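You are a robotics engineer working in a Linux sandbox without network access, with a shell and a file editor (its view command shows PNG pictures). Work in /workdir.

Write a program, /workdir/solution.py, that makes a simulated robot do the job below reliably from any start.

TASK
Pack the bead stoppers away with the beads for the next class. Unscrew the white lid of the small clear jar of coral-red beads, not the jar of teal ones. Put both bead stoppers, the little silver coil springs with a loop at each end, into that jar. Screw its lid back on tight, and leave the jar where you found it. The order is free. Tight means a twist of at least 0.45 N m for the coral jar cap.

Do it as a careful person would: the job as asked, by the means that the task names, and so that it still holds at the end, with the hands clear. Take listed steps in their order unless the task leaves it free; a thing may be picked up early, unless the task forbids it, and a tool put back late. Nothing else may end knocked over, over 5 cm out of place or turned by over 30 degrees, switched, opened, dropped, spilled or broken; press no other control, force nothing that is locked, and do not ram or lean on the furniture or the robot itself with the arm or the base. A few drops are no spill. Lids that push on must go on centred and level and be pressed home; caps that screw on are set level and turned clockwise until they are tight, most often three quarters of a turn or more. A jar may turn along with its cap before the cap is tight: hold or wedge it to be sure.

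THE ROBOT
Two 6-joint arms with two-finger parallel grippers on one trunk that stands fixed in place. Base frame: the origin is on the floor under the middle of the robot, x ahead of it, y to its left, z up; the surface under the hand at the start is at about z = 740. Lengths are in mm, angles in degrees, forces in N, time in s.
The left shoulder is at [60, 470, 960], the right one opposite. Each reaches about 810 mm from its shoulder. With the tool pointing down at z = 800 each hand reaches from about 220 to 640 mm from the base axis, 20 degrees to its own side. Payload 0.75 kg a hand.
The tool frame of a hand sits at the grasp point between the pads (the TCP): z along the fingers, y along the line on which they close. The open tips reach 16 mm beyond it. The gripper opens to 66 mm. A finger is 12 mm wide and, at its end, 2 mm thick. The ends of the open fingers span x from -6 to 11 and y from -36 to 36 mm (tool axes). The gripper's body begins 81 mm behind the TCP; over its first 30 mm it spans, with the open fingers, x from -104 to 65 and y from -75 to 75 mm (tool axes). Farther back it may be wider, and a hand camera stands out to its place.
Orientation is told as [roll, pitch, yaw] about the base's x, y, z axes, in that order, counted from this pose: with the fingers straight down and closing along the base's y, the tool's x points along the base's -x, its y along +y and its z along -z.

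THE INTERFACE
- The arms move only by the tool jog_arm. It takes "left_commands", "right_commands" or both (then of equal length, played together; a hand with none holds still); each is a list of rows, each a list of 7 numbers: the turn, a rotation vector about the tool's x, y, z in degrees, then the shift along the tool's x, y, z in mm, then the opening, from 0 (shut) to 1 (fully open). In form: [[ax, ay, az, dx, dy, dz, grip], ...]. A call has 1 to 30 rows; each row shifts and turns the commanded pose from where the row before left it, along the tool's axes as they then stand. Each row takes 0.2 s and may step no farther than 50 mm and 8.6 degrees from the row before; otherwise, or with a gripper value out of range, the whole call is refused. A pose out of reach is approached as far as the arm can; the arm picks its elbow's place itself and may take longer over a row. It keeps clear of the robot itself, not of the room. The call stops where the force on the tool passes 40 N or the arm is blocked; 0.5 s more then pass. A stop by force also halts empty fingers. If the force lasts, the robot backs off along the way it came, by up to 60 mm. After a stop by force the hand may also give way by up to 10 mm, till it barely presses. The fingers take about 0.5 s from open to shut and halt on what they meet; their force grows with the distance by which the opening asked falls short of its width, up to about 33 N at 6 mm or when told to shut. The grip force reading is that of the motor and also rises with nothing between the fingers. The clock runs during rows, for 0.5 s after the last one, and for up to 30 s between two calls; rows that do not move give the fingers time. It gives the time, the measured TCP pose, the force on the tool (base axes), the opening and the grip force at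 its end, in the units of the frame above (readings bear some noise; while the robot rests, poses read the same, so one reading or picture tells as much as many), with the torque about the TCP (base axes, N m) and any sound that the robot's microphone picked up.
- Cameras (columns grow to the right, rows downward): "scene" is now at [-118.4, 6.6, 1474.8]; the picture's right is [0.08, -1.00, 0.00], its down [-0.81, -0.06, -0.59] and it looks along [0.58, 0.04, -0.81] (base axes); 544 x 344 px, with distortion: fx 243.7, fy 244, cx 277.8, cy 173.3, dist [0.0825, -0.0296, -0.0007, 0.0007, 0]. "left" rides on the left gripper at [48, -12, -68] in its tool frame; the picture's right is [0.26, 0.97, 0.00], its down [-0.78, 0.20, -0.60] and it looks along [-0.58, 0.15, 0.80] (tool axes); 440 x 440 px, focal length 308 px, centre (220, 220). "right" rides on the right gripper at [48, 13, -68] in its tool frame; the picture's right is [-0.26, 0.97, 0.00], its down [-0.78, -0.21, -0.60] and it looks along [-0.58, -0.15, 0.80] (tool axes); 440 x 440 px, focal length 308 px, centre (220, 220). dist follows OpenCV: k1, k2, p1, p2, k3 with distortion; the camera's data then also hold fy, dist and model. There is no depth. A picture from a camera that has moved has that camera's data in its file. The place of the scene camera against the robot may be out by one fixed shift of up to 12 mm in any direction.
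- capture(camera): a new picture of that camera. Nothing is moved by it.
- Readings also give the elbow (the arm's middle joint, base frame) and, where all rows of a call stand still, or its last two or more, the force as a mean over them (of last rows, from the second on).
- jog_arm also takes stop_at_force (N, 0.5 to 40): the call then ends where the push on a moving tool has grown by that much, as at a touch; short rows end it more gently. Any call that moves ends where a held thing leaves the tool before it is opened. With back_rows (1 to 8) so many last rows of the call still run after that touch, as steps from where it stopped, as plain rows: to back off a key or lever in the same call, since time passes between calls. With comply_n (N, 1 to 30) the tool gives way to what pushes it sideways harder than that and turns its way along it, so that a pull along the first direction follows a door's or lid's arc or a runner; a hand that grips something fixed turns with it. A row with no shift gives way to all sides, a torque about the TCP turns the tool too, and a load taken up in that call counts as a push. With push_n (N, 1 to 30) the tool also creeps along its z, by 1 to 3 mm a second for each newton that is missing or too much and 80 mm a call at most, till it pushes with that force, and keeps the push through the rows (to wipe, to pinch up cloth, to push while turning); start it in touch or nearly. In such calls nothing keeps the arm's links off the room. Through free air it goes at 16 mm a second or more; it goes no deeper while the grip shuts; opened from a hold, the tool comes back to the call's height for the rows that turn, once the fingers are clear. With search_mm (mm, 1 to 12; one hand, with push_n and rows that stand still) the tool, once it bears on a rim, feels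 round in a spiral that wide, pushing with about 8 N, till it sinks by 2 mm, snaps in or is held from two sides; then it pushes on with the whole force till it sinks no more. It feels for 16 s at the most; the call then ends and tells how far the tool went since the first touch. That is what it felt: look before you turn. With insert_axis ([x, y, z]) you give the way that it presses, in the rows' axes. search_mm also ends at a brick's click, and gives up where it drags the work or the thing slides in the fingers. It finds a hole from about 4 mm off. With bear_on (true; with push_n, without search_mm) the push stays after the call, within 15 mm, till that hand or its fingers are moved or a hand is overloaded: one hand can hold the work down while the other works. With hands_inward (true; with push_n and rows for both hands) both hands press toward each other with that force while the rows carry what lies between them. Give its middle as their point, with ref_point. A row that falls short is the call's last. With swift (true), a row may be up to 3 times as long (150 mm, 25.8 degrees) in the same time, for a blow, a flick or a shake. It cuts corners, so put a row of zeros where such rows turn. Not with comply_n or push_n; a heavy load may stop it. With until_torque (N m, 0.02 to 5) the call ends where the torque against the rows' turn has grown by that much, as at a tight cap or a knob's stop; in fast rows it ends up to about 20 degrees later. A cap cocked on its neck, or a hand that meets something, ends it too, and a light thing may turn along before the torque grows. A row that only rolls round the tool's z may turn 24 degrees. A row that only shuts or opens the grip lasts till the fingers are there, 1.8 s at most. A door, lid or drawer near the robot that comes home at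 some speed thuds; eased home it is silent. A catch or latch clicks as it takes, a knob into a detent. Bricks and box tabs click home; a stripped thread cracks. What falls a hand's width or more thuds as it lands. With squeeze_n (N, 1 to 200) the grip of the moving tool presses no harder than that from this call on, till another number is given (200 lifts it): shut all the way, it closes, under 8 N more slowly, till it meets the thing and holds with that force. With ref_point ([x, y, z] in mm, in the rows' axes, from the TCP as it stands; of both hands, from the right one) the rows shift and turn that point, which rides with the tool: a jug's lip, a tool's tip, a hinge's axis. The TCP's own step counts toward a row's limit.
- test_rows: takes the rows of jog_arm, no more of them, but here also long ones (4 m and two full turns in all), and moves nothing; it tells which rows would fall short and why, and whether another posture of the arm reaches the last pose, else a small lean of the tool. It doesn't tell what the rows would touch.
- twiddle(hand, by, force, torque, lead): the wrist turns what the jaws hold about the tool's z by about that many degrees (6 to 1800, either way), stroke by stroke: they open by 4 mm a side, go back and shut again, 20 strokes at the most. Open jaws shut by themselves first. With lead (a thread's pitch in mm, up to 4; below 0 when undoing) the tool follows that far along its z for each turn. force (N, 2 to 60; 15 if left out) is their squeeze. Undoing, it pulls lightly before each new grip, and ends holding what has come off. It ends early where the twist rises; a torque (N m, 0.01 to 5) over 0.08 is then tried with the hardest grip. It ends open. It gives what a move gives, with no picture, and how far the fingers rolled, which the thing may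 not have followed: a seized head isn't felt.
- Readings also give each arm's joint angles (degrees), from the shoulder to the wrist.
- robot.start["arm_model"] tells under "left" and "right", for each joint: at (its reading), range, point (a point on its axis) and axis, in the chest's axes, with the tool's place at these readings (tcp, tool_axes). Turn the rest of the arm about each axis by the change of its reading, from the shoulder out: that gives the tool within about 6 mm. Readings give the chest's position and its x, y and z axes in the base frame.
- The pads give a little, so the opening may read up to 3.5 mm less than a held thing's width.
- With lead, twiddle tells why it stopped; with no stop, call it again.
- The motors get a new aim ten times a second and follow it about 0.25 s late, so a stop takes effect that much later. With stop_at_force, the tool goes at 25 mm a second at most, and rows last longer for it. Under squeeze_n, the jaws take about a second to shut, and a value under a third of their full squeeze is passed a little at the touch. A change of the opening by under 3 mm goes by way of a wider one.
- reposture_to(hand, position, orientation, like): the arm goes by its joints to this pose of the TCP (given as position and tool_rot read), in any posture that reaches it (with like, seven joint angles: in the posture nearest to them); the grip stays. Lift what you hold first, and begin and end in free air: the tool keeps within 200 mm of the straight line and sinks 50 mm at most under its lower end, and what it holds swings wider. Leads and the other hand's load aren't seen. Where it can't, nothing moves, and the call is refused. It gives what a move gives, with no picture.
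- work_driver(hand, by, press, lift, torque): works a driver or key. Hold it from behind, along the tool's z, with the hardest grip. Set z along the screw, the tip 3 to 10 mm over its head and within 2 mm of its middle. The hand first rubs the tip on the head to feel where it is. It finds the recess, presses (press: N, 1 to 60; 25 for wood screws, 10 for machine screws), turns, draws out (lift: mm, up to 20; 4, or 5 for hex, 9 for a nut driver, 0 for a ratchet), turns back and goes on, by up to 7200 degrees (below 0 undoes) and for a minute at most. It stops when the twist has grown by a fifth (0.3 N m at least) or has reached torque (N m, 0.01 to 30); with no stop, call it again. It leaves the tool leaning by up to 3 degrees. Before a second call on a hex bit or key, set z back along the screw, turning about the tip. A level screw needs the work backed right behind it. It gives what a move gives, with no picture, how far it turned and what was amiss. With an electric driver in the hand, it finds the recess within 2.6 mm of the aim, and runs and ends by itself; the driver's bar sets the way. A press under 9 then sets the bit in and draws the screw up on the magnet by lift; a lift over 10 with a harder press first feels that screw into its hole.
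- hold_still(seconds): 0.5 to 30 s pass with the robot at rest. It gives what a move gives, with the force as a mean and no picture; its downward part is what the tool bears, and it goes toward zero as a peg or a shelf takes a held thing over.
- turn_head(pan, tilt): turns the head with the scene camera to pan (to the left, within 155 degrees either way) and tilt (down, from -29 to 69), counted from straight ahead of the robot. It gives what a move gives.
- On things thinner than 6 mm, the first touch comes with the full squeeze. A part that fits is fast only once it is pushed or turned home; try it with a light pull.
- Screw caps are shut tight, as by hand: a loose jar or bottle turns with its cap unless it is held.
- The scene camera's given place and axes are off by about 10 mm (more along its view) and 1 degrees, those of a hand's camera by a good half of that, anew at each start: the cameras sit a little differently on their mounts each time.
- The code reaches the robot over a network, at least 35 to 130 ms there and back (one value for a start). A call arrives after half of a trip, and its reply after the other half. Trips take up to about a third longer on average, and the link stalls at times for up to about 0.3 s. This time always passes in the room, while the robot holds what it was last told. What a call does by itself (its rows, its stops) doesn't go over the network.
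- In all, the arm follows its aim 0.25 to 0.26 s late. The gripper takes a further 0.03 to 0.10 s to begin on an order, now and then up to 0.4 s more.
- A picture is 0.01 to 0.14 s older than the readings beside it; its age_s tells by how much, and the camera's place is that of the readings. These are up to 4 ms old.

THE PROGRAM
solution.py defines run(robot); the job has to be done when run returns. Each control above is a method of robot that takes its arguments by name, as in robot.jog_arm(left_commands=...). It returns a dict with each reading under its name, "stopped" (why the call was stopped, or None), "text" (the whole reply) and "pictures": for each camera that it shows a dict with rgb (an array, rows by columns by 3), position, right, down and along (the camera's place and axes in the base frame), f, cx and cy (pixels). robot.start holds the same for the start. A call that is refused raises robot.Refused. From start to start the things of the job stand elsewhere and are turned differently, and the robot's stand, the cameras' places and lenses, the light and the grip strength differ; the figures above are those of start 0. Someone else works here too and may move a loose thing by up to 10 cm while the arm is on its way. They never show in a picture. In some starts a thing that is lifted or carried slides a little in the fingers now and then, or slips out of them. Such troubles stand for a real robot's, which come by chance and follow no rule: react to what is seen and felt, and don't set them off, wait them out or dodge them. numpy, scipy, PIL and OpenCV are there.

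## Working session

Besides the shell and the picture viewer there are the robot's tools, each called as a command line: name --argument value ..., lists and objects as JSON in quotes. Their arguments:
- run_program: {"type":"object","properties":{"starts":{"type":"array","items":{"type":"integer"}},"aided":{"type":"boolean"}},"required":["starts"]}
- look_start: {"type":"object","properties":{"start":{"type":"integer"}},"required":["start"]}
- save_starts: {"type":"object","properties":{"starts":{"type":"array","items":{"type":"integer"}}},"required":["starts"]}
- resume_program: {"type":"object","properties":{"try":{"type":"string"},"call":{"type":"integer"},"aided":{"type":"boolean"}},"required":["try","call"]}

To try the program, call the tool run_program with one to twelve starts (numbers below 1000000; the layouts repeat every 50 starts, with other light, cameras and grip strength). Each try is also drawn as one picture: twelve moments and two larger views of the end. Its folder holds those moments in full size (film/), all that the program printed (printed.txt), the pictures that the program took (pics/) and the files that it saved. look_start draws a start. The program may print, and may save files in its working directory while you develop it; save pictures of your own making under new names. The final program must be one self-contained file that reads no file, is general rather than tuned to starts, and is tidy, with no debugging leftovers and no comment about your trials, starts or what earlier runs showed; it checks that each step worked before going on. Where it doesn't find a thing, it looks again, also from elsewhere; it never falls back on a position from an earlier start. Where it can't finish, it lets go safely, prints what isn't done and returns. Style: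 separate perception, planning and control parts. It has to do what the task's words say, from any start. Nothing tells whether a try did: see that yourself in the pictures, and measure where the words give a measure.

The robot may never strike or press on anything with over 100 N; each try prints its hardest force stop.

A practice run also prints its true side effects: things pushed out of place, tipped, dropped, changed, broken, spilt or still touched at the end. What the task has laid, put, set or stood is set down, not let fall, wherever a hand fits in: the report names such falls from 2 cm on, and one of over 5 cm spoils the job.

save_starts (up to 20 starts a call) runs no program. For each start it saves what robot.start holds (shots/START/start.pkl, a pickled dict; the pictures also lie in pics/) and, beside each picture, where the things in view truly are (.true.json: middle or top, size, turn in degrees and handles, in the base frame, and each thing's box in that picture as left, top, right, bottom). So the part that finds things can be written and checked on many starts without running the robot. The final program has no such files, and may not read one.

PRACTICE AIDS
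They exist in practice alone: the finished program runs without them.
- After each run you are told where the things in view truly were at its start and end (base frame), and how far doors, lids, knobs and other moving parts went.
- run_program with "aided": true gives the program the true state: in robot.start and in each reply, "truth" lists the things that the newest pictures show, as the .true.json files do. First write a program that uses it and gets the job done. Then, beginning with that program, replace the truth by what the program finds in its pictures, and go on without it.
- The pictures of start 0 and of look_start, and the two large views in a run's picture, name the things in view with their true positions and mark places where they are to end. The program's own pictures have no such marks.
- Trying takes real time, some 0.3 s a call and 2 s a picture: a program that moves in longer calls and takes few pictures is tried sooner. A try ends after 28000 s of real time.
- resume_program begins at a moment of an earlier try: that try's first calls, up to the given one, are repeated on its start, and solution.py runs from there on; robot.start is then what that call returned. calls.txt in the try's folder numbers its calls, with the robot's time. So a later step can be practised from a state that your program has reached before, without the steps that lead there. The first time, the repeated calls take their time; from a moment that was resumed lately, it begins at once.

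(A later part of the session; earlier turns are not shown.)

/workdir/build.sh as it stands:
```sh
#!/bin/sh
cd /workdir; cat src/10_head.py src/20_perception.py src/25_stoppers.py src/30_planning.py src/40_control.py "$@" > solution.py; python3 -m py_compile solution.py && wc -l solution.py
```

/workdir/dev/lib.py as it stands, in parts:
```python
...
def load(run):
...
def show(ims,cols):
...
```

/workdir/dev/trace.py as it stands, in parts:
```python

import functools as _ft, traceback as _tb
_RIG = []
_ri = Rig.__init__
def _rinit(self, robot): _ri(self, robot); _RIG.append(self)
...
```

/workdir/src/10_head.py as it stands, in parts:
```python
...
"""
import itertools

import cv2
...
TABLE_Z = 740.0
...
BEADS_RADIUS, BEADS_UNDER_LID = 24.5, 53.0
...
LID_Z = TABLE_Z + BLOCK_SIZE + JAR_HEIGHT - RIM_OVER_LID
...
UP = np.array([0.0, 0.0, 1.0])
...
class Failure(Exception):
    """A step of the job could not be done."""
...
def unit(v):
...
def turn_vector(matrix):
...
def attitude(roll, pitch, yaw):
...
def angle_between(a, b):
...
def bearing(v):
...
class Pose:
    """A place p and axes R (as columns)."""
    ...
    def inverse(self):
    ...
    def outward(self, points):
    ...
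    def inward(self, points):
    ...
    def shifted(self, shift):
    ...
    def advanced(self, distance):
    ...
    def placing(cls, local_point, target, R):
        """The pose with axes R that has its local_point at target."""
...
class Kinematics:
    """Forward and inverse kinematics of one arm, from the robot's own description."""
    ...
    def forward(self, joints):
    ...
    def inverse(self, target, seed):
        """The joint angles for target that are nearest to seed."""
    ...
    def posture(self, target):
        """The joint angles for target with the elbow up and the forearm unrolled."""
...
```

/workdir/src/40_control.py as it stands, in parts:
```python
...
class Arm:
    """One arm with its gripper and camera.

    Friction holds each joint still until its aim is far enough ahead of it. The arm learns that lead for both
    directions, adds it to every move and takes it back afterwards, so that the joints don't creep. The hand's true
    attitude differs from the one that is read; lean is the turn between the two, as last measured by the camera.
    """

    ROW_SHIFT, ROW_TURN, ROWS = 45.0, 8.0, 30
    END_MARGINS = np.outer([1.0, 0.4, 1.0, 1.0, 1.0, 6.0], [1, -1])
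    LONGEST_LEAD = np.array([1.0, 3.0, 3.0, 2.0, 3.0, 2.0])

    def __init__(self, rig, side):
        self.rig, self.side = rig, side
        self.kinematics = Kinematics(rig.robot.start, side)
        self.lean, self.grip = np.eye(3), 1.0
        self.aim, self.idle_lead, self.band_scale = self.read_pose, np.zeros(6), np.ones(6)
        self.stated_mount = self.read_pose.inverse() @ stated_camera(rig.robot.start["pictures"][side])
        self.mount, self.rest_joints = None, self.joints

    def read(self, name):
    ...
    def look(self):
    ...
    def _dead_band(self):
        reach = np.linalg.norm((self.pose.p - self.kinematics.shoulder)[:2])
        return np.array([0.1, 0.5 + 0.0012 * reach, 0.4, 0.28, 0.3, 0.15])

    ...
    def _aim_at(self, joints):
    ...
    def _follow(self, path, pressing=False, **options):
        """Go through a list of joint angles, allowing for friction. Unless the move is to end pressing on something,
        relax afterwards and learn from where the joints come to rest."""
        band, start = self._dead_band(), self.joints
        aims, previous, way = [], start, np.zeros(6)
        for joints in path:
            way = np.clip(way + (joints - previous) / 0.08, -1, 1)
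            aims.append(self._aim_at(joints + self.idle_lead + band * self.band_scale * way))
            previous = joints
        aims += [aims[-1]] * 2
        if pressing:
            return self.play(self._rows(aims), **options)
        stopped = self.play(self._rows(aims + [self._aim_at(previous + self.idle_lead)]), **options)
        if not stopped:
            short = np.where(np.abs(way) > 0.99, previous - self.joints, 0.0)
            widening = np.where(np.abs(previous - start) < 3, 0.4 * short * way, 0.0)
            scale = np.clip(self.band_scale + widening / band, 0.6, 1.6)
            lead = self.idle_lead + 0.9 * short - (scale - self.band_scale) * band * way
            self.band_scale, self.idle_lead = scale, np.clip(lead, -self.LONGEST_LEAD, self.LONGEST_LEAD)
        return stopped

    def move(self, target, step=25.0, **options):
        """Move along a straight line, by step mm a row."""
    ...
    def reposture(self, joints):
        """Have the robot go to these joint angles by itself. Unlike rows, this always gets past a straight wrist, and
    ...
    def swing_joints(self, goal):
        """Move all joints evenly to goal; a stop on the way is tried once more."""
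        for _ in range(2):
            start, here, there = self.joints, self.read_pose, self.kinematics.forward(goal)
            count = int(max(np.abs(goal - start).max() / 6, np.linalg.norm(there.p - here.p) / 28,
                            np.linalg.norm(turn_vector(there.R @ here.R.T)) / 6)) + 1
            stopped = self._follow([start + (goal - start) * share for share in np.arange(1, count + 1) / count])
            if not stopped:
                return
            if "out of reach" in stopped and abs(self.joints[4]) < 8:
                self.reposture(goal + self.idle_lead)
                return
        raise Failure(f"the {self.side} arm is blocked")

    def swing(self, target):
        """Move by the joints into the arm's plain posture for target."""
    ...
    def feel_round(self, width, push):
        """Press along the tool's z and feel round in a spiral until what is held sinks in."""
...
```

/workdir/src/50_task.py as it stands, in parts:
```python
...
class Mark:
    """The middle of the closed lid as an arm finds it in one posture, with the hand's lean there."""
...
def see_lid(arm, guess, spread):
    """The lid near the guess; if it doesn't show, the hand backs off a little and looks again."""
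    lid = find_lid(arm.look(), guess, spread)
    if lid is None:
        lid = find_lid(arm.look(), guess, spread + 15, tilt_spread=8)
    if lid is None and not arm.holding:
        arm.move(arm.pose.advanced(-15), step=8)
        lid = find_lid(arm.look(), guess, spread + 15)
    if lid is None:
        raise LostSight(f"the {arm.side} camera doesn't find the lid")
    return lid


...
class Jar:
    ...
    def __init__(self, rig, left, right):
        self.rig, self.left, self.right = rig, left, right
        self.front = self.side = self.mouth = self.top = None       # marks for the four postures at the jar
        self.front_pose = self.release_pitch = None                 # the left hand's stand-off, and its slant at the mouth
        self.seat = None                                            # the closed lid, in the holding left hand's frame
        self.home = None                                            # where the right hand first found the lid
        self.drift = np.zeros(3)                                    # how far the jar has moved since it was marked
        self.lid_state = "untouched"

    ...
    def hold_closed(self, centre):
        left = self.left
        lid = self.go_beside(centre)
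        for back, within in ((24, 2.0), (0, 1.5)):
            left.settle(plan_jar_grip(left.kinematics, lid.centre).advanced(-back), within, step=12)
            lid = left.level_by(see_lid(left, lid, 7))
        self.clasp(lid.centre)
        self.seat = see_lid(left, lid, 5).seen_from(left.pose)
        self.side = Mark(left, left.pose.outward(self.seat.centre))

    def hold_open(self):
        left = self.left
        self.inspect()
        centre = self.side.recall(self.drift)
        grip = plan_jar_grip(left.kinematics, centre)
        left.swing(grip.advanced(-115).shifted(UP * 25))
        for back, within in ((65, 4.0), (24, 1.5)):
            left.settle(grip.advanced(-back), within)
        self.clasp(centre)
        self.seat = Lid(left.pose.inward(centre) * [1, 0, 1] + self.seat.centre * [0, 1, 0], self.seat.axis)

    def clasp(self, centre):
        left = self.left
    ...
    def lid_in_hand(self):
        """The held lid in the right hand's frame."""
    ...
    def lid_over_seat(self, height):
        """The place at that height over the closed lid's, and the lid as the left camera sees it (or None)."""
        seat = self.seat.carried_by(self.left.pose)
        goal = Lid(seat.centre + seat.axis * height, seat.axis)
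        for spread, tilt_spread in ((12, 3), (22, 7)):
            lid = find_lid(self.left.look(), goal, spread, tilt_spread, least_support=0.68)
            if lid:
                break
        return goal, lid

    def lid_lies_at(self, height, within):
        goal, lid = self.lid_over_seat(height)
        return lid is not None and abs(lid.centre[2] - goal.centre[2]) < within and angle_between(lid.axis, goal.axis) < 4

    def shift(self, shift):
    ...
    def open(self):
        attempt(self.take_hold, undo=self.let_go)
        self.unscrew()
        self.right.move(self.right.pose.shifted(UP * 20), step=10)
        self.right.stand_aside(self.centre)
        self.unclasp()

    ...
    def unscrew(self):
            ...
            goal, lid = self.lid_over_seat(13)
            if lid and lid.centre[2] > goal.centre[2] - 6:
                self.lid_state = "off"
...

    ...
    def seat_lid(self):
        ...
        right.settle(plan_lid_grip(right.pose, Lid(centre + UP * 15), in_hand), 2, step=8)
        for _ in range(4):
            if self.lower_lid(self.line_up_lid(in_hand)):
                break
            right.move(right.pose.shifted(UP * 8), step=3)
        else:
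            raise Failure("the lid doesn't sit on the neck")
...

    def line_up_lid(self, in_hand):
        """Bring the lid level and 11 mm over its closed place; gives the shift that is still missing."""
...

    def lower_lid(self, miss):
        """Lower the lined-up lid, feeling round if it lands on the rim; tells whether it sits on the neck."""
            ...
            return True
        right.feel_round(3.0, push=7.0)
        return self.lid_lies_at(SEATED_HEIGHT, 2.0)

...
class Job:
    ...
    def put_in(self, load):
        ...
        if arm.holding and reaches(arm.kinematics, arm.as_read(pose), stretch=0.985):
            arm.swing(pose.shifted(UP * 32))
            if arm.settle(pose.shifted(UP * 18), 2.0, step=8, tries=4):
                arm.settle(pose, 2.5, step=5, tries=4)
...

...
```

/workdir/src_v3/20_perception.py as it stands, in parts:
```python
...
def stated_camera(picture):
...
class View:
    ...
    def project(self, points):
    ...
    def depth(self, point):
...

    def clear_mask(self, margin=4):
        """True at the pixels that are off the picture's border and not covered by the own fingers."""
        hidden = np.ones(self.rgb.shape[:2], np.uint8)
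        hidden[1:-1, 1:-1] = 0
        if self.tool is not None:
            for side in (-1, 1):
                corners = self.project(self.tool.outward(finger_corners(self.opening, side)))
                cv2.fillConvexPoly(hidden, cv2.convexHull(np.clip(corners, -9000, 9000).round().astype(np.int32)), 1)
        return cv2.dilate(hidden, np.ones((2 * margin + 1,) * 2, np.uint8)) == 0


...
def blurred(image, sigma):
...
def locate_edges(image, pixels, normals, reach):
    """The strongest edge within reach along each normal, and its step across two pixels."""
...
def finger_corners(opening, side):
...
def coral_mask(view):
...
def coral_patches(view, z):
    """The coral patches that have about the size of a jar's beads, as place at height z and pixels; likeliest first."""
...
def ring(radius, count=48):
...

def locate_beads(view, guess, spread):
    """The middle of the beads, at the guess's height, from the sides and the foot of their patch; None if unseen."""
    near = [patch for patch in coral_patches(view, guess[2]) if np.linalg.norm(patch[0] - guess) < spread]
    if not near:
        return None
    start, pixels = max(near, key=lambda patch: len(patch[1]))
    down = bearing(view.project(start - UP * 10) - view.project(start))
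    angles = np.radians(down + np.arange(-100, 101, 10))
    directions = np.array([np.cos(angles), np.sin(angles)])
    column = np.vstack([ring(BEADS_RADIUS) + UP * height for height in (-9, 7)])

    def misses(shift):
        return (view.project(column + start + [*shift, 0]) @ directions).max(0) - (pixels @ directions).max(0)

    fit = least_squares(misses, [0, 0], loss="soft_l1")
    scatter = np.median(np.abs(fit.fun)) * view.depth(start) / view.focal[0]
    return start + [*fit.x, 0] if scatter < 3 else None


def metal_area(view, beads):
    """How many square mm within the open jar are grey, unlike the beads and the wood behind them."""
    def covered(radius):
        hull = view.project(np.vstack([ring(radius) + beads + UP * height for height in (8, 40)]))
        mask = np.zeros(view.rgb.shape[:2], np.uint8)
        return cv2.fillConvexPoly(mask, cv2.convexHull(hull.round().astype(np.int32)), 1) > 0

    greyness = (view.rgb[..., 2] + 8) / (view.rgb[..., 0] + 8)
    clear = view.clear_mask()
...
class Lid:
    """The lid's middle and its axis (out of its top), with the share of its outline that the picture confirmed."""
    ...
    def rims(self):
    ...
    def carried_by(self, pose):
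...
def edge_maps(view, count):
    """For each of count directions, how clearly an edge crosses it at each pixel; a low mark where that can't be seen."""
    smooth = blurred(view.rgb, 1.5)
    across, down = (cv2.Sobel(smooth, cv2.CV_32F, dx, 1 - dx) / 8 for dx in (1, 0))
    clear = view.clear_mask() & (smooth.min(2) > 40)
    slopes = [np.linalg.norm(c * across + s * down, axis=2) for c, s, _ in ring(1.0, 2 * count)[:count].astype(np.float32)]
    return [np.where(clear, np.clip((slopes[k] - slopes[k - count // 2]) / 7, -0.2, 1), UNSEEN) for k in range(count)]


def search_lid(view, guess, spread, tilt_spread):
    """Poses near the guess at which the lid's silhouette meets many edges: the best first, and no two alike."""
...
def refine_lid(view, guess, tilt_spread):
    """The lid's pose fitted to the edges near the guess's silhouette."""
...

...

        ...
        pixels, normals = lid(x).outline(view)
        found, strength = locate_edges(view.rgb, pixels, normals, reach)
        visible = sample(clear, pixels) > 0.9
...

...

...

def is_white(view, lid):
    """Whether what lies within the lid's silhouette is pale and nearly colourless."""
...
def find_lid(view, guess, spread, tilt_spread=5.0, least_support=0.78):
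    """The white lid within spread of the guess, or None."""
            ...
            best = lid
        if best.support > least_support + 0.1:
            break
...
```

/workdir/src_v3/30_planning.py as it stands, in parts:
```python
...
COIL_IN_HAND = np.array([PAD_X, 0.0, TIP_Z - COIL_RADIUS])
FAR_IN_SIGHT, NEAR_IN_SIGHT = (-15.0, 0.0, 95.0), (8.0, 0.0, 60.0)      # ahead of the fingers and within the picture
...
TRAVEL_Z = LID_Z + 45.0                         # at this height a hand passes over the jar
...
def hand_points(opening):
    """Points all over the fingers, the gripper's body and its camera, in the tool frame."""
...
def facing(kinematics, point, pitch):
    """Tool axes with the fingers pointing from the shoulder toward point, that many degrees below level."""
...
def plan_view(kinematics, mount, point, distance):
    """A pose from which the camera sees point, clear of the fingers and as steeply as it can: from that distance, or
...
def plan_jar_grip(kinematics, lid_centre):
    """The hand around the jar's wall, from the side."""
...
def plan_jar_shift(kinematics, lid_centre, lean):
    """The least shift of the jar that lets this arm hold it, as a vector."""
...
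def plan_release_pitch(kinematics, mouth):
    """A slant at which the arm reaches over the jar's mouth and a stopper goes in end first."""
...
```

View /workdir/pics/m.png

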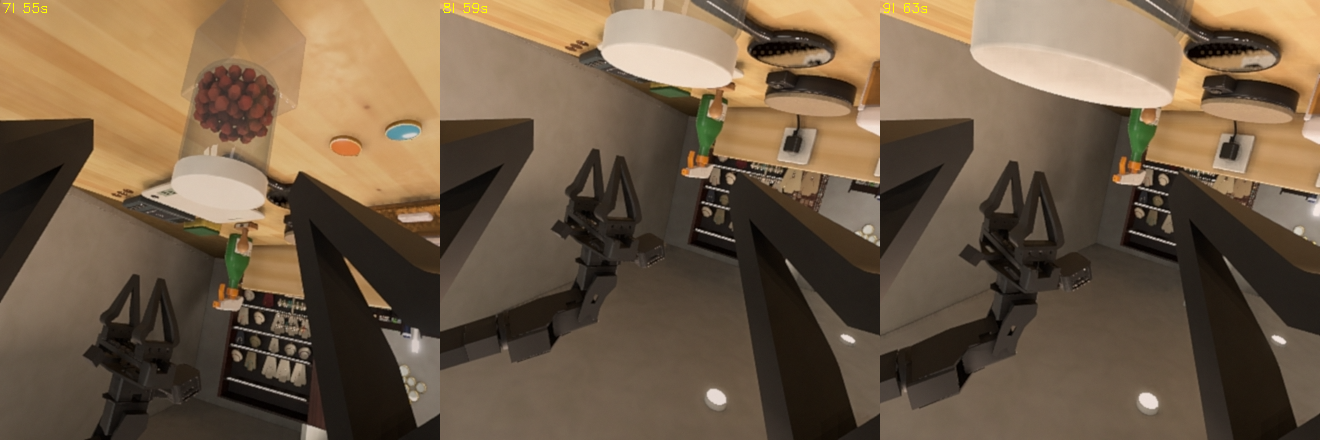

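```bash
cd /workdir && rm -rf src_v4 && cp -r src src_v4 && python3 - <<'E'
import re
def sub(f,a,b):
    s=open(f).read(); assert s.count(a)==1,(f,a,s.count(a)); open(f,'w').write(s.replace(a,b))
P='src/20_perception.py'
sub(P,'''    def clear_mask(self, margin=4):
        """True at the pixels that are off the picture's border and not covered by the own fingers."""
        hidden = np.ones(self.rgb.shape[:2], np.uint8)
        hidden[1:-1, 1:-1] = 0
        if self.tool is not None:
            for side in (-1, 1):
                corners = self.project(self.tool.outward(finger_corners(self.opening, side)))
                cv2.fillConvexPoly(hidden, cv2.convexHull(np.clip(corners, -9000, 9000).round().astype(np.int32)), 1)
        return cv2.dilate(hidden, np.ones((2 * margin + 1,) * 2, np.uint8)) == 0
''','''    def covered_by(self, points):
        """True at the pixels that the convex body of these points covers."""
        hull = cv2.convexHull(np.clip(self.project(points), -9000, 9000).round().astype(np.int32))
        return cv2.fillConvexPoly(np.zeros(self.rgb.shape[:2], np.uint8), hull, 1) > 0

    def clear_mask(self, margin=4):
        """True at the pixels that are off the picture's border and not covered by the own fingers."""
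        hidden = np.ones(self.rgb.shape[:2], np.uint8)
        hidden[1:-1, 1:-1] = 0
        if self.tool is not None:
            for side in (-1, 1):
                hidden |= self.covered_by(self.tool.outward(finger_corners(self.opening, side)))
        return cv2.dilate(hidden, np.ones((2 * margin + 1,) * 2, np.uint8)) == 0

    @functools.cached_property
    def vivid(self):
        """The picture with its colours stressed, for outlines that show in hue alone."""
        return self.rgb + 2 * blurred(self.rgb - self.rgb.mean(2, keepdims=True), 0.8)
''')
sub('src/10_head.py','import itertools\n','import functools\nimport itertools\n')
sub(P,'''def locate_beads(view, guess, spread):
    """The middle of the beads, at the guess's height, from the sides and the foot of their patch; None if unseen."""
    near = [patch for patch in coral_patches(view, guess[2]) if np.linalg.norm(patch[0] - guess) < spread]
    if not near:
        return None
    start, pixels = max(near, key=lambda patch: len(patch[1]))
    down = bearing(view.project(start - UP * 10) - view.project(start))
    angles = np.radians(down + np.arange(-100, 101, 10))
    directions = np.array([np.cos(angles), np.sin(angles)])
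    column = np.vstack([ring(BEADS_RADIUS) + UP * height for height in (-9, 7)])

    def misses(shift):
        return (view.project(column + start + [*shift, 0]) @ directions).max(0) - (pixels @ directions).max(0)

    fit = least_squares(misses, [0, 0], loss="soft_l1")
    scatter = np.median(np.abs(fit.fun)) * view.depth(start) / view.focal[0]
    return start + [*fit.x, 0] if scatter < 3 else None


def metal_area(view, beads):
    """How many square mm within the open jar are grey, unlike the beads and the wood behind them."""
    def covered(radius):
        hull = view.project(np.vstack([ring(radius) + beads + UP * height for height in (8, 40)]))
        mask = np.zeros(view.rgb.shape[:2], np.uint8)
        return cv2.fillConvexPoly(mask, cv2.convexHull(hull.round().astype(np.int32)), 1) > 0

''','''def cylinder(centre, radius, heights):
    return np.vstack([centre + ring(radius) + UP * height for height in heights])


def fit_beads(view, guess, pixels, free_axes, most_scatter):
    """The middle of the beads, from the sides and the foot of their pixels; None if these don't fit a jar of them."""
    down = bearing(view.project(guess - UP * 10) - view.project(guess))
    angles = np.radians(down + np.arange(-100, 101, 10))
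    directions = np.array([np.cos(angles), np.sin(angles)])
    extents, scale = (pixels @ directions).max(0), view.depth(guess) / view.focal[0]

    def misses(shift):
        outline = view.project(cylinder(guess + shift @ free_axes, BEADS_RADIUS, (-9, 7)))
        return ((outline @ directions).max(0) - extents) * scale

    fit = least_squares(misses, np.zeros(len(free_axes)), loss="soft_l1", f_scale=0.8)
    return guess + fit.x @ free_axes if np.median(np.abs(fit.fun)) < most_scatter else None


def locate_beads(view, guess, spread):
    """The middle of the beads as seen from above, at the guess's height; None if they don't show."""
    near = [patch for patch in coral_patches(view, guess[2]) if np.linalg.norm(patch[0] - guess) < spread]
    if not near:
        return None
    return fit_beads(view, *max(near, key=lambda patch: len(patch[1])), np.eye(3)[:2], 3.0)


def locate_beads_beside(view, guess):
    """The middle of the beads as seen from close beside the jar, within 10 mm of the guess; else None."""
    mask = coral_mask(view) & view.covered_by(cylinder(guess, BEADS_RADIUS + 4, (-17, 12)))
    pixels = np.argwhere(cv2.morphologyEx(mask.astype(np.uint8), cv2.MORPH_OPEN, np.ones((9, 9), np.uint8)))[:, ::-1]
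    beads = fit_beads(view, guess, pixels, np.eye(3), 0.8) if len(pixels) else None
    return beads if beads is not None and np.linalg.norm(beads - guess) < 10 else None


def metal_area(view, beads):
    """How many square mm within the open jar are grey, unlike the beads and the wood behind them."""
    def covered(radius):
        return view.covered_by(cylinder(beads, radius, (8, 40)))

''')
sub(P,'''    smooth = blurred(view.rgb, 1.5)
    across, down = (cv2.Sobel(smooth, cv2.CV_32F, dx, 1 - dx) / 8 for dx in (1, 0))
    clear = view.clear_mask() & (smooth.min(2) > 40)
''','''    across, down = (cv2.Sobel(blurred(view.vivid, 1.5), cv2.CV_32F, dx, 1 - dx) / 8 for dx in (1, 0))
    clear = view.clear_mask() & (blurred(view.rgb, 1.5).min(2) > 40)
''')
sub(P,'locate_edges(view.rgb, pixels, normals, reach)','locate_edges(view.vivid, pixels, normals, reach)')
E
cd dev && cat > t_lids.py <<'E'
from lib import *
import os,re
from multiprocessing import Pool
def cases():
    out=[]
    for d in sorted(glob.glob('/workdir/runs/0[12][178]_start*')):
        run=os.path.basename(d)
        if run<'017' or not os.path.exists(d+'/views.pkl'): continue
        V=load(run)
        for line in open(d+'/trace.txt'):
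            m=re.match(r'\d+ (lid_over_seat|see_lid|find|lid_in_hand) (?:lid\[[^\]]*\] ax\[[^\]]*\] s0.00 )?lid\[([^\]]*)\] ax\[[^\]]*\] s([\d.]+).*? v(\d+)',line)
            if not m: continue
            v=V[int(m[4])]; c=np.array(m[2].split(),float)
            if m[1]=='lid_in_hand': c=v.tool.outward(c)
            kind=m[1]+' '+v.l['side']+(' side' if v.tool.R[2,2]>-0.3 else '')
            out.append((run,int(m[4]),kind,c,float(m[3]),v))
    return out
def job(a):
    run,i,kind,g,s,v=a; rng=np.random.default_rng(i); sp=35 if 'find' in kind else 25 if i%3==0 else 12
    l=find_lid(v,Lid(g+rng.uniform(-1,1,3)*sp*0.4),sp,5,0.5)
    return (np.full(3,99.),0) if l is None else (v.camera.R.T@(l.centre-g),l.support)
if __name__=='__main__':
    C=cases(); print(len(C))
    with Pool(2) as p: R=p.map(job,C)
    for kind in sorted({c[2] for c in C}):
        K=[k for k,c in enumerate(C) if c[2]==kind]
        d=np.array([R[k][0] for k in K])
        print(kind,len(K),'old',(100*np.percentile([C[k][4] for k in K],[0,5,50])).round(),'new',(100*np.percentile([R[k][1] for k in K],[0,5,50])).round(),'median shift',np.median(d,0).round(2),'p95',np.percentile(np.abs(d),95,0))
    for c,r in zip(C,R):
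        if np.linalg.norm(r[0]/[1,1,2])>1.5 and 'find' not in c[2] or r[1]<0.8 and 'over' not in c[2] or r[1]<0.74: print(c[:3],c[4],r)
E
time python3 t_lids.py
```

```text
560
find left 29 old [92. 92. 96.] new [94. 94. 98.] median shift [-0.   1.4  0.2] p95 [5.3 7.2 1.1]
lid_in_hand right 51 old [91. 93. 97.] new [69. 94. 99.] median shift [-0. -0.  0.] p95 [0.1 0.1 0.1]
lid_over_seat left side 139 old [ 0. 78. 84.] new [77. 81. 87.] median shift [-0.  0.  0.] p95 [0.1 0.1 0.1]
see_lid left 57 old [80. 85. 96.] new [63. 83. 97.] median shift [-0. -0.  0.] p95 [0.1 1.3 2.7]
see_lid left side 141 old [79. 89. 97.] new [89. 92. 98.] median shift [ 0.  0. -0.] p95 [0.1 0.1 0.1]
see_lid right 143 old [87. 90. 97.] new [93. 97. 99.] median shift [-0.  0. -0.] p95 [0.1 0.2 0.3]
('018_start27', 33, 'lid_in_hand right') 0.99 (array([-0.7,  2.8, -1.1]), np.float64(0.717948717948718))
('018_start37', 5, 'see_lid left') 0.9 (array([  0.4,   7.4, -12. ]), np.float64(0.6333333333333333))
('021_start51', 8, 'see_lid left') 0.8 (array([  1.8,  13.1, -21.5]), np.float64(0.6333333333333333))
('021_start51', 32, 'lid_in_hand right') 0.96 (array([-0.6,  3.1, -1.8]), np.float64(0.6933333333333334))
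('021_start54', 14, 'see_lid left') 0.92 (array([ -2.4,   6.2, -15.4]), np.float64(0.6666666666666666))
('021_start57', 43, 'lid_over_seat left side') 0.79 (array([-0.3,  0.8, -3.8]), np.float64(0.8111111111111111))
real	1m28.496s
user	2m36.105s
sys	0m12.332s
```

```bash
cd /workdir/dev && cp ../src/20_perception.py /tmp/p.py && sed -i 's/cv2.Sobel(blurred(view.vivid, 1.5)/cv2.Sobel(blurred(view.rgb, 1.5)/' ../src/20_perception.py && python3 t_lids.py; sed -i 's/locate_edges(view.vivid/locate_edges(view.rgb/' ../src/20_perception.py && python3 t_lids.py; cp /tmp/p.py ../src/20_perception.py
```

```text
560
find left 29 old [92. 92. 96.] new [94. 94. 98.] median shift [-0.   1.4  0.2] p95 [5.3 7.2 1.1]
lid_in_hand right 51 old [91. 93. 97.] new [94. 96. 99.] median shift [-0. -0.  0.] p95 [0.1 0.1 0.1]
lid_over_seat left side 139 old [ 0. 78. 84.] new [77. 81. 87.] median shift [-0.  0.  0.] p95 [0.1 0.1 0.1]
see_lid left 57 old [80. 85. 96.] new [62. 86. 97.] median shift [-0. -0.  0.] p95 [0.1 0.1 0.2]
see_lid left side 141 old [79. 89. 97.] new [89. 92. 98.] median shift [ 0.  0. -0.] p95 [0.1 0.1 0.1]
see_lid right 143 old [87. 90. 97.] new [93. 97. 99.] median shift [-0.  0. -0.] p95 [0.1 0.2 0.3]
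('018_start37', 5, 'see_lid left') 0.9 (array([  0.4,   7.4, -12. ]), np.float64(0.6333333333333333))
('021_start39', 5, 'see_lid left') 0.97 (array([-0.6,  7.5,  6.8]), np.float64(0.6222222222222222))
('021_start57', 43, 'lid_over_seat left side') 0.79 (array([-0.3,  0.8, -3.8]), np.float64(0.8222222222222222))
('021_start57', 46, 'lid_over_seat left side') 0.78 (array([ 0.3, -0.5,  4.3]), np.float64(0.7666666666666667))
560
find left 29 old [92. 92. 96.] new [92. 93. 96.] median shift [0.  1.4 0.3] p95 [5.3 7.2 1.1]
lid_in_hand right 51 old [91. 93. 97.] new [91. 94. 97.] median shift [-0. -0.  0.] p95 [0.  0.  0.1]
lid_over_seat left side 139 old [ 0. 78. 84.] new [58. 77. 84.] median shift [-0. -0. -0.] p95 [0.1 0.1 0.1]
see_lid left 57 old [80. 85. 96.] new [71. 82. 96.] median shift [0. 0. 0.] p95 [0.1 0.1 0.1]
see_lid left side 141 old [79. 89. 97.] new [76. 89. 97.] median shift [ 0. -0.  0.] p95 [0.1 0.1 0.1]
see_lid right 143 old [87. 90. 97.] new [87. 90. 97.] median shift [-0.  0.  0.] p95 [0.  0.1 0.1]
('018_start36', 37, 'lid_over_seat left side') 0.73 (array([ 0., -0., -0.]), np.float64(0.7333333333333333))
('018_start37', 5, 'see_lid left') 0.9 (array([-2.2,  6.9,  6.7]), np.float64(0.7111111111111111))
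('021_start39', 5, 'see_lid left') 0.97 (array([-0.6,  7.2,  7. ]), np.float64(0.7222222222222222))
('021_start50', 10, 'see_lid left side') 0.79 (array([-0. ,  0. ,  0.1]), np.float64(0.7888888888888889))
('021_start50', 12, 'see_lid left side') 0.79 (array([-0., -0., -0.]), np.float64(0.7555555555555555))
('021_start50', 34, 'lid_over_seat left side') 0.0 (array([ 0.2, -0.7,  0.2]), np.float64(0.5833333333333334))
('021_start57', 43, 'lid_over_seat left side') 0.79 (array([-0.3,  0.8, -3.8]), np.float64(0.7777777777777778))
('021_start57', 46, 'lid_over_seat left side') 0.78 (array([ 0.3, -0.4,  4.5]), np.float64(0.7333333333333333))
```

```bash
cd /workdir/dev && python3 - <<'E'
f='../src/20_perception.py'; s=open(f).read()
a='''    across, down = (cv2.Sobel(blurred(view.vivid, 1.5), cv2.CV_32F, dx, 1 - dx) / 8 for dx in (1, 0))
    clear = view.clear_mask() & (blurred(view.rgb, 1.5).min(2) > 40)
'''
b='''    smooth = blurred(view.rgb, 1.5)
    across, down = (cv2.Sobel(smooth, cv2.CV_32F, dx, 1 - dx) / 8 for dx in (1, 0))
    clear = view.clear_mask() & (smooth.min(2) > 40)
'''
assert a in s; open(f,'w').write(s.replace(a,b))
E
cat > t_x.py <<'E'
from t_lids import *
ims=[]
for c in cases():
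    if (c[0],c[1]) in (('018_start37',5),('021_start39',5),('021_start51',8),('021_start54',14)):
        run,i,kind,g,s,v=c; rng=np.random.default_rng(i); sp=25 if i%3==0 else 12
        G=Lid(g+rng.uniform(-1,1,3)*sp*0.4); S=search_lid(v,G,sp,5)
        print(run,G.centre-g,[(v.camera.R.T@(l.centre-g),round(float(l.support),2)) for l in S[:8]])
        l=find_lid(v,G,sp,5,0.5); print(l.support, [ (r.support,is_white(v,r)) for r in [refine_lid(v,refine_lid(v,x,5),5) for x in S[:8]]])
        ims.append(pic(v,[Lid(g).rims()[::3],l.rims()[::3]],1))
show(ims,4)
E
python3 t_x.py
```

```text
018_start37 [2.9 3.  0.1] [(array([  0.5,   7.1, -11.9]), 0.82), (array([-4.5,  5.9, 13.1]), 0.71), (array([ 0. , -1. ,  2.6]), 0.7), (array([-3.3, 10.3,  2.6]), 0.66), (array([ 2. ,  3.1, -7.2]), 0.65), (array([ -2.6,  15.4, -11.9]), 0.61), (array([ 0.3,  9.5, 13.1]), 0.6), (array([-0.9,  3.2, -2.4]), 0.6)]
0.6333333333333333 [(np.float64(0.6333333333333333), np.True_), (np.float64(0.7), np.True_), (np.float64(0.9333333333333333), np.True_), (np.float64(0.6888888888888889), np.True_), (np.float64(0.9333333333333333), np.True_), (np.float64(0.5888888888888889), np.True_), (np.float64(0.7222222222222222), np.True_), (np.float64(0.5888888888888889), np.True_)]
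021_start39 [2.9 3.  0.1] [(array([-2. ,  8.4,  6.3]), 0.83), (array([ 0.2, -0.4,  1.4]), 0.79), (array([-1.4,  3.1, -3.3]), 0.68), (array([-3.5, 14.7, -7.9]), 0.67), (array([  2.2,   4.1, -12.4]), 0.67), (array([-0.9, -3.3, 11.4]), 0.66), (array([-2.4,  5.4, -7.9]), 0.65), (array([  2.2,   7.1, -12.4]), 0.64)]
0.6222222222222222 [(np.float64(0.6222222222222222), np.True_), (np.float64(0.9666666666666667), np.True_), (np.float64(0.9666666666666667), np.True_), (np.float64(0.6222222222222222), np.True_), (np.float64(0.9666666666666667), np.True_), (np.float64(0.9666666666666667), np.True_), (np.float64(0.5333333333333333), np.True_), (np.float64(0.6444444444444445), np.True_)]
021_start51 [-1.7  4.7 -1.7] [(array([ 0.3, -1.8,  4.7]), 0.79), (array([  1.6,  11.7, -16.3]), 0.78), (array([-0.3,  0.8, -2.7]), 0.77), (array([-3.7,  7. ,  8.5]), 0.72), (array([-0.8,  4.6, -2.7]), 0.66), (array([ 1.3,  8.3, -9.6]), 0.66), (array([ -4. ,   8.7, -16.3]), 0.58), (array([ 2.7,  4.7, -9.6]), 0.58)]
0.8222222222222222 [(np.float64(0.8222222222222222), np.True_), (np.float64(0.6222222222222222), np.True_), (np.float64(0.8222222222222222), np.True_), (np.float64(0.6444444444444445), np.True_), (np.float64(0.4888888888888889), np.True_), (np.float64(0.6333333333333333), np.True_), (np.float64(0.4666666666666667), np.True_), (np.float64(0.8222222222222222), np.True_)]
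021_start54 [ 3.2 -1.3  1.9] [(array([-0.2, -0.7,  3.2]), 0.78), (array([-1.9,  4.8, -8.7]), 0.76), (array([-2.3,  5.2, 16. ]), 0.73), (array([-0.2, 13.5, -8.7]), 0.68), (array([-4.7,  7.9,  9.5]), 0.67), (array([-3.3,  9.9,  3.2]), 0.66), (array([-4.8, 12.3, -8.7]), 0.62), (array([ 1.5,  3. , -8.7]), 0.6)]
0.9333333333333333 [(np.float64(0.9333333333333333), np.True_), (np.float64(0.6666666666666666), np.True_), (np.float64(0.6555555555555556), np.True_), (np.float64(0.6333333333333333), np.True_), (np.float64(0.6222222222222222), np.True_), (np.float64(0.6222222222222222), np.True_), (np.float64(0.6222222222222222), np.True_), (np.float64(0.5222222222222223), np.True_)]
```

View /workdir/pics/m.png

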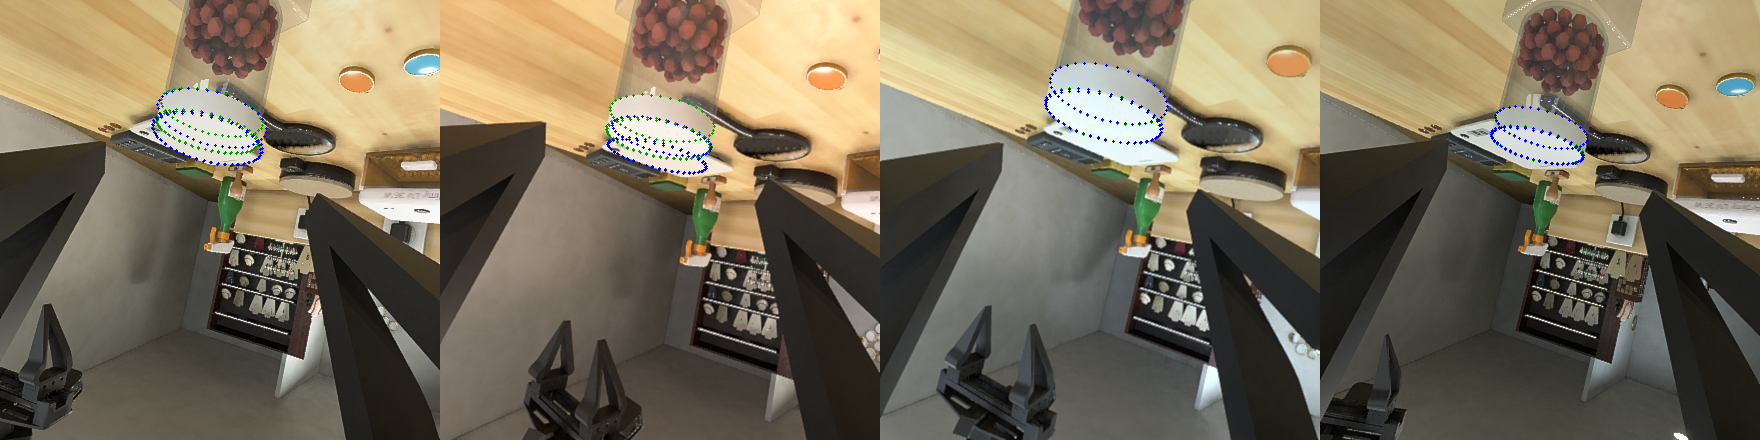

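```bash
cd /workdir && python3 - <<'E'
def sub(f,a,b):
    s=open(f).read(); assert s.count(a)==1,(f,a,s.count(a)); open(f,'w').write(s.replace(a,b))
P='src/20_perception.py'; C='src/40_control.py'; T='src/50_task.py'; H='src/10_head.py'
sub(P,"if best.support > least_support + 0.1:","if best.support > 0.88:")
# kinematics: sweep
s=open(H).read()
s+='''
    def sweep(self, start, goal):
        """Joint angles on the way from start to goal, where the tool's height and distance from the waist change evenly."""
        def spot(pose):
            return np.array([np.linalg.norm((pose.p - self.shoulder)[:2]), pose.p[2]])

        here, there = self.forward(start), self.forward(goal)
        count = int(max(np.abs(goal - start).max() / 6, np.linalg.norm(there.p - here.p) / 28,
                        np.linalg.norm(turn_vector(there.R @ here.R.T)) / 6)) + 1
        path = []
        for share in np.arange(1, count) / count:
            joints = start + share * (goal - start)
            pose = self.forward(joints)
            out, up = spot(here) + share * (spot(there) - spot(here)) - spot(pose)
            path.append(self.inverse(pose.shifted(unit((pose.p - self.shoulder) * [1, 1, 0]) * out + UP * up), joints))
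        return path + [goal]
'''
open(H,'w').write(s)
sub(C,'''        """Move all joints evenly to goal; a stop on the way is tried once more."""
        for _ in range(2):
            start, here, there = self.joints, self.read_pose, self.kinematics.forward(goal)
            count = int(max(np.abs(goal - start).max() / 6, np.linalg.norm(there.p - here.p) / 28,
                            np.linalg.norm(turn_vector(there.R @ here.R.T)) / 6)) + 1
            stopped = self._follow([start + (goal - start) * share for share in np.arange(1, count + 1) / count])
''','''        """Move all joints together to goal; a stop on the way is tried once more."""
        for _ in range(2):
            stopped = self._follow(self.kinematics.sweep(self.joints, goal))
''')
sub(C,'''    Friction holds each joint still until its aim is far enough ahead of it. The arm learns that lead for both
    directions, adds it to every move and takes it back afterwards, so that the joints don't creep. The hand's true
    attitude differs from the one that is read; lean is the turn between the two, as last measured by the camera.
''','''    Friction holds each joint still until its aim is far enough ahead of it. The arm adds that lead to every move and
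    takes it back afterwards, so that the joints don't creep; it learns their sag as it goes. The hand's true attitude
    differs from the one that is read; lean is the turn between the two, as last measured by the camera.
''')
sub(C,"self.aim, self.idle_lead, self.band_scale = self.read_pose, np.zeros(6), np.ones(6)","self.aim, self.sag = self.read_pose, np.zeros(6)")
sub(C,"    LONGEST_LEAD = ","    GREATEST_SAG = ")
sub(C,"return np.array([0.1, 0.5 + 0.0012 * reach, 0.4, 0.28, 0.3, 0.15])","return np.array([0.12, 0.5 + 0.001 * reach, 0.38, 0.12, 0.18, 0.08])")
sub(C,'''        band, start = self._dead_band(), self.joints
        aims, previous, way = [], start, np.zeros(6)
''','''        band, aims, previous, way = self._dead_band(), [], self.joints, np.zeros(6)
''')
sub(C,"joints + self.idle_lead + band * self.band_scale * way","joints + self.sag + band * way")
sub(C,"self._aim_at(previous + self.idle_lead)","self._aim_at(previous + self.sag)")
sub(C,'''            widening = np.where(np.abs(previous - start) < 3, 0.4 * short * way, 0.0)
            scale = np.clip(self.band_scale + widening / band, 0.6, 1.6)
            lead = self.idle_lead + 0.9 * short - (scale - self.band_scale) * band * way
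            self.band_scale, self.idle_lead = scale, np.clip(lead, -self.LONGEST_LEAD, self.LONGEST_LEAD)
''','''            self.sag = np.clip(self.sag + 0.8 * short, -self.GREATEST_SAG, self.GREATEST_SAG)
''')
sub(C,"self.reposture(goal + self.idle_lead)","self.reposture(goal + self.sag)")
# task
sub(T,'''            arm.swing(pose.shifted(UP * 32))
            if arm.settle''','''            arm.swing(pose.shifted(UP * 52))
            arm.move(pose.shifted(UP * 34), step=8)
            if arm.settle''')
sub(T,'''        self.seat = None                                            # the closed lid, in the holding left hand's frame
''','''        self.seat = None                                            # the closed lid, in the holding left hand's frame
        self.seat_over_beads = None                                 # the way from the beads to there
''')
sub(T,'''        self.side = Mark(left, left.pose.outward(self.seat.centre))
''','''        self.side = Mark(left, left.pose.outward(self.seat.centre))
        beads = locate_beads_beside(left.look(), self.side.centre - UP * BEADS_UNDER_LID)
        self.seat_over_beads = None if beads is None else self.side.centre - beads
''')
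sub(T,'''        self.clasp(centre)
        self.seat = Lid(left.pose.inward(centre) * [1, 0, 1] + self.seat.centre * [0, 1, 0], self.seat.axis)

''','''        centre = self.centre_by_beads(centre)
        self.clasp(centre)
        self.note_seat(centre)

    def centre_by_beads(self, guess):
        """The middle of the closed lid, going by the beads before the left hand; the guess if they don't tell."""
        if self.seat_over_beads is None:
            return guess
        beads = locate_beads_beside(self.left.look(), guess - self.seat_over_beads)
        return guess if beads is None else beads + self.seat_over_beads

    def note_seat(self, guess):
        """Note how high and how deep the jar lies in the left hand; sideways the fingers centre it."""
        centre = self.left.pose.inward(self.centre_by_beads(guess))
        self.seat = Lid([centre[0], self.seat.centre[1], centre[2]], self.seat.axis)

''')
sub(T,'''        """The place at that height over the closed lid's, and the lid as the left camera sees it (or None)."""
        seat = self.seat.carried_by(self.left.pose)
        goal = Lid(seat.centre + seat.axis * height, seat.axis)
        for spread, tilt_spread in ((12, 3), (22, 7)):
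            lid = find_lid(self.left.look(), goal, spread, tilt_spread, least_support=0.68)
            if lid:
                break
        return goal, lid

    def lid_lies_at(self, height, within):
        goal, lid = self.lid_over_seat(height)
        return lid is not None and abs(lid.centre[2] - goal.centre[2]) < within and angle_between(lid.axis, goal.axis) < 4
''','''        """The place at that height over the closed lid's, and the held lid: as the left camera sees it, or else by the
        right hand's reckoning."""
        seat = self.seat.carried_by(self.left.pose)
        goal = Lid(seat.centre + seat.axis * height, seat.axis)
        for spread, tilt_spread in ((12, 3), (22, 7)):
            lid = find_lid(self.left.look(), goal, spread, tilt_spread, least_support=0.68)
            if lid:
                return goal, lid
        lid = self.lid_in_hand().carried_by(self.right.pose)
        return goal, Lid(seat.centre + lid.centre - self.centre, lid.axis)

    def lid_lies_at(self, height, within):
        goal, lid = self.lid_over_seat(height)
        return abs(lid.centre[2] - goal.centre[2]) < within and angle_between(lid.axis, goal.axis) < 4
''')
sub(T,"if lid and lid.centre[2] > goal.centre[2] - 6:","if lid.centre[2] > goal.centre[2] - 6:")
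sub(T,'''            if lid is None:
                raise Failure("the left camera doesn't find the lid over the jar")
''','')
sub(T,'''        for _ in range(4):
            if self.lower_lid(self.line_up_lid(in_hand)):
                break
            right.move(right.pose.shifted(UP * 8), step=3)
''','''        for search_width in (3.0, 4.5, 6.0, 8.0):
            if self.lower_lid(self.line_up_lid(in_hand), search_width):
                break
            right.move(right.pose.shifted(UP * 8), step=3)
            self.note_seat(self.left.pose.outward(self.seat.centre))
''')
sub(T,"def lower_lid(self, miss):","def lower_lid(self, miss, search_width):")
sub(T,"right.feel_round(3.0, push=7.0)","right.feel_round(search_width, push=7.0)")
sub(T,'''            self.unscrew()
        raise Failure("the lid doesn't go on straight")''','''            self.unscrew()
            self.note_seat(self.left.pose.outward(self.seat.centre))
        raise Failure("the lid doesn't go on straight")''')
E
grep -n "idle_lead\|band_scale" src/*.py dev/trace.py dev/dbg.py
cd dev && cat > t_sweep.py <<'E'
from lib import *
S=pickle.load(open('/workdir/shots/0/start.pkl','rb')); K=Kinematics(S,'left')
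mount=Pose(S['left_position'],attitude(*S['left_tool_rot'])).inverse()@stated_camera(S['pictures']['left'])
hand=hand_points(66)
def clr(path,c):
    out=[]
    for q in path:
        p=K.forward(q).outward(hand)-c; d=np.linalg.norm(p[:,:2],axis=1)
        out.append(np.hypot(np.clip(d-29,0,None),np.clip(p[:,2]-6,0,None)).min())
    return min(out)
for x in (350,400,450):
  for y in (-100,-150,-200):
    c=np.array([x,y,LID_Z]); c=c+plan_jar_shift(K,c,np.eye(3))
    P=dict(find=plan_view(K,mount,c-UP*20,230),front=plan_view(K,mount,c-UP*30,200),side=plan_jar_grip(K,c).advanced(-115).shifted(UP*25))
    ax=facing(K,c,plan_release_pitch(K,c))
    P['far']=Pose.placing(FAR_IN_SIGHT,c,ax); P['near']=Pose.placing(NEAR_IN_SIGHT,c,ax); P['rel']=Pose.placing(COIL_IN_HAND,c+UP*50,ax)
    P['pick']=Pose([x+20,y+200,TRAVEL_Z],attitude(0,-15,40)); P['look']=plan_view(K,mount,np.array([x,y+250,TABLE_Z]),270)
    Q={k:K.posture(p) for k,p in P.items()}; line=f'{x},{y} '
    for a,b in (('find','side'),('side','front'),('front','far'),('near','front'),('front','side'),('front','rel'),('rel','front'),('pick','front'),('front','look'),('look','pick')):
        path=K.sweep(Q[a],Q[b]); old=[Q[a]+(Q[b]-Q[a])*s for s in np.linspace(0,1,20)]
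        A=np.array([Q[a]]+path); lim=np.min([A-K.limits[:,0],K.limits[:,1]-A])
        line+=f'{a}>{b} {clr(old,c):.0f}>{clr(A,c):.0f} s{np.abs(np.diff(A,axis=0)).max():.0f} l{lim:.0f}| '
    print(line)
E
python3 t_sweep.py
```

```text
350,-100 find>side 4>73 s6 l37| side>front 1>56 s7 l32| front>far 49>59 s6 l32| near>front 30>30 s6 l32| front>side 1>56 s7 l32| front>rel 36>37 s6 l32| rel>front 36>37 s6 l32| pick>front 54>57 s6 l32| front>look 61>61 s5 l27| look>pick 112>112 s6 l27| 
350,-150 find>side 13>75 s7 l32| side>front 17>59 s6 l32| front>far 55>60 s6 l32| near>front 30>30 s5 l32| front>side 17>59 s6 l32| front>rel 37>37 s6 l27| rel>front 37>37 s6 l27| pick>front 58>60 s6 l32| front>look 60>60 s6 l30| look>pick 113>113 s6 l30| 
350,-200 find>side 38>79 s6 l30| side>front 25>60 s7 l26| front>far 53>59 s6 l26| near>front 29>29 s5 l26| front>side 25>60 s7 l26| front>rel 35>37 s6 l18| rel>front 35>37 s6 l18| pick>front 59>61 s6 l19| front>look 61>61 s6 l26| look>pick 113>113 s6 l19| 
400,-100 find>side 14>75 s6 l37| side>front 8>57 s7 l32| front>far 52>59 s6 l32| near>front 30>30 s6 l32| front>side 8>57 s7 l32| front>rel 37>37 s6 l32| rel>front 37>37 s6 l32| pick>front 55>58 s6 l32| front>look 60>60 s6 l20| look>pick 113>113 s6 l20| 
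400,-150 find>side 26>78 s7 l33| side>front 15>59 s7 l26| front>far 55>60 s6 l26| near>front 30>30 s5 l26| front>side 15>59 s7 l26| front>rel 37>37 s6 l21| rel>front 37>37 s6 l21| pick>front 57>60 s6 l24| front>look 60>60 s5 l26| look>pick 113>113 s6 l24| 
400,-200 find>side 37>80 s7 l27| side>front 35>62 s7 l26| front>far 50>57 s6 l26| near>front 27>27 s6 l24| front>side 35>62 s7 l26| front>rel 33>36 s6 l16| rel>front 33>36 s6 l16| pick>front 55>62 s7 l8| front>look 62>62 s6 l26| look>pick 117>117 s9 l8| 
450,-100 find>side 27>77 s6 l34| side>front 17>59 s6 l31| front>far 55>60 s6 l31| near>front 30>30 s5 l31| front>side 17>59 s6 l31| front>rel 37>37 s6 l26| rel>front 37>37 s6 l26| pick>front 54>58 s5 l27| front>look 60>60 s5 l31| look>pick 113>113 s6 l27| 
450,-150 find>side 38>79 s7 l30| side>front 25>60 s7 l25| front>far 50>58 s6 l25| near>front 28>28 s6 l25| front>side 25>60 s7 l25| front>rel 35>37 s6 l19| rel>front 35>37 s6 l19| pick>front 53>60 s5 l10| front>look 61>61 s4 l25| look>pick 113>113 s7 l10| 
450,-200 find>side 50>81 s6 l27| side>front 35>62 s7 l24| front>far 47>57 s6 l24| near>front 27>27 s6 l24| front>side 35>62 s7 l24| front>rel 32>35 s6 l16| rel>front 32>35 s6 l16| pick>front 55>62 s5 l10| front>look 62>62 s5 l24| look>pick 116>116 s6 l10| 
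```

```bash
cd /workdir && ./build.sh src/50_task.py dev/dbg.py dev/trace.py
```

```text
1751 solution.py
```

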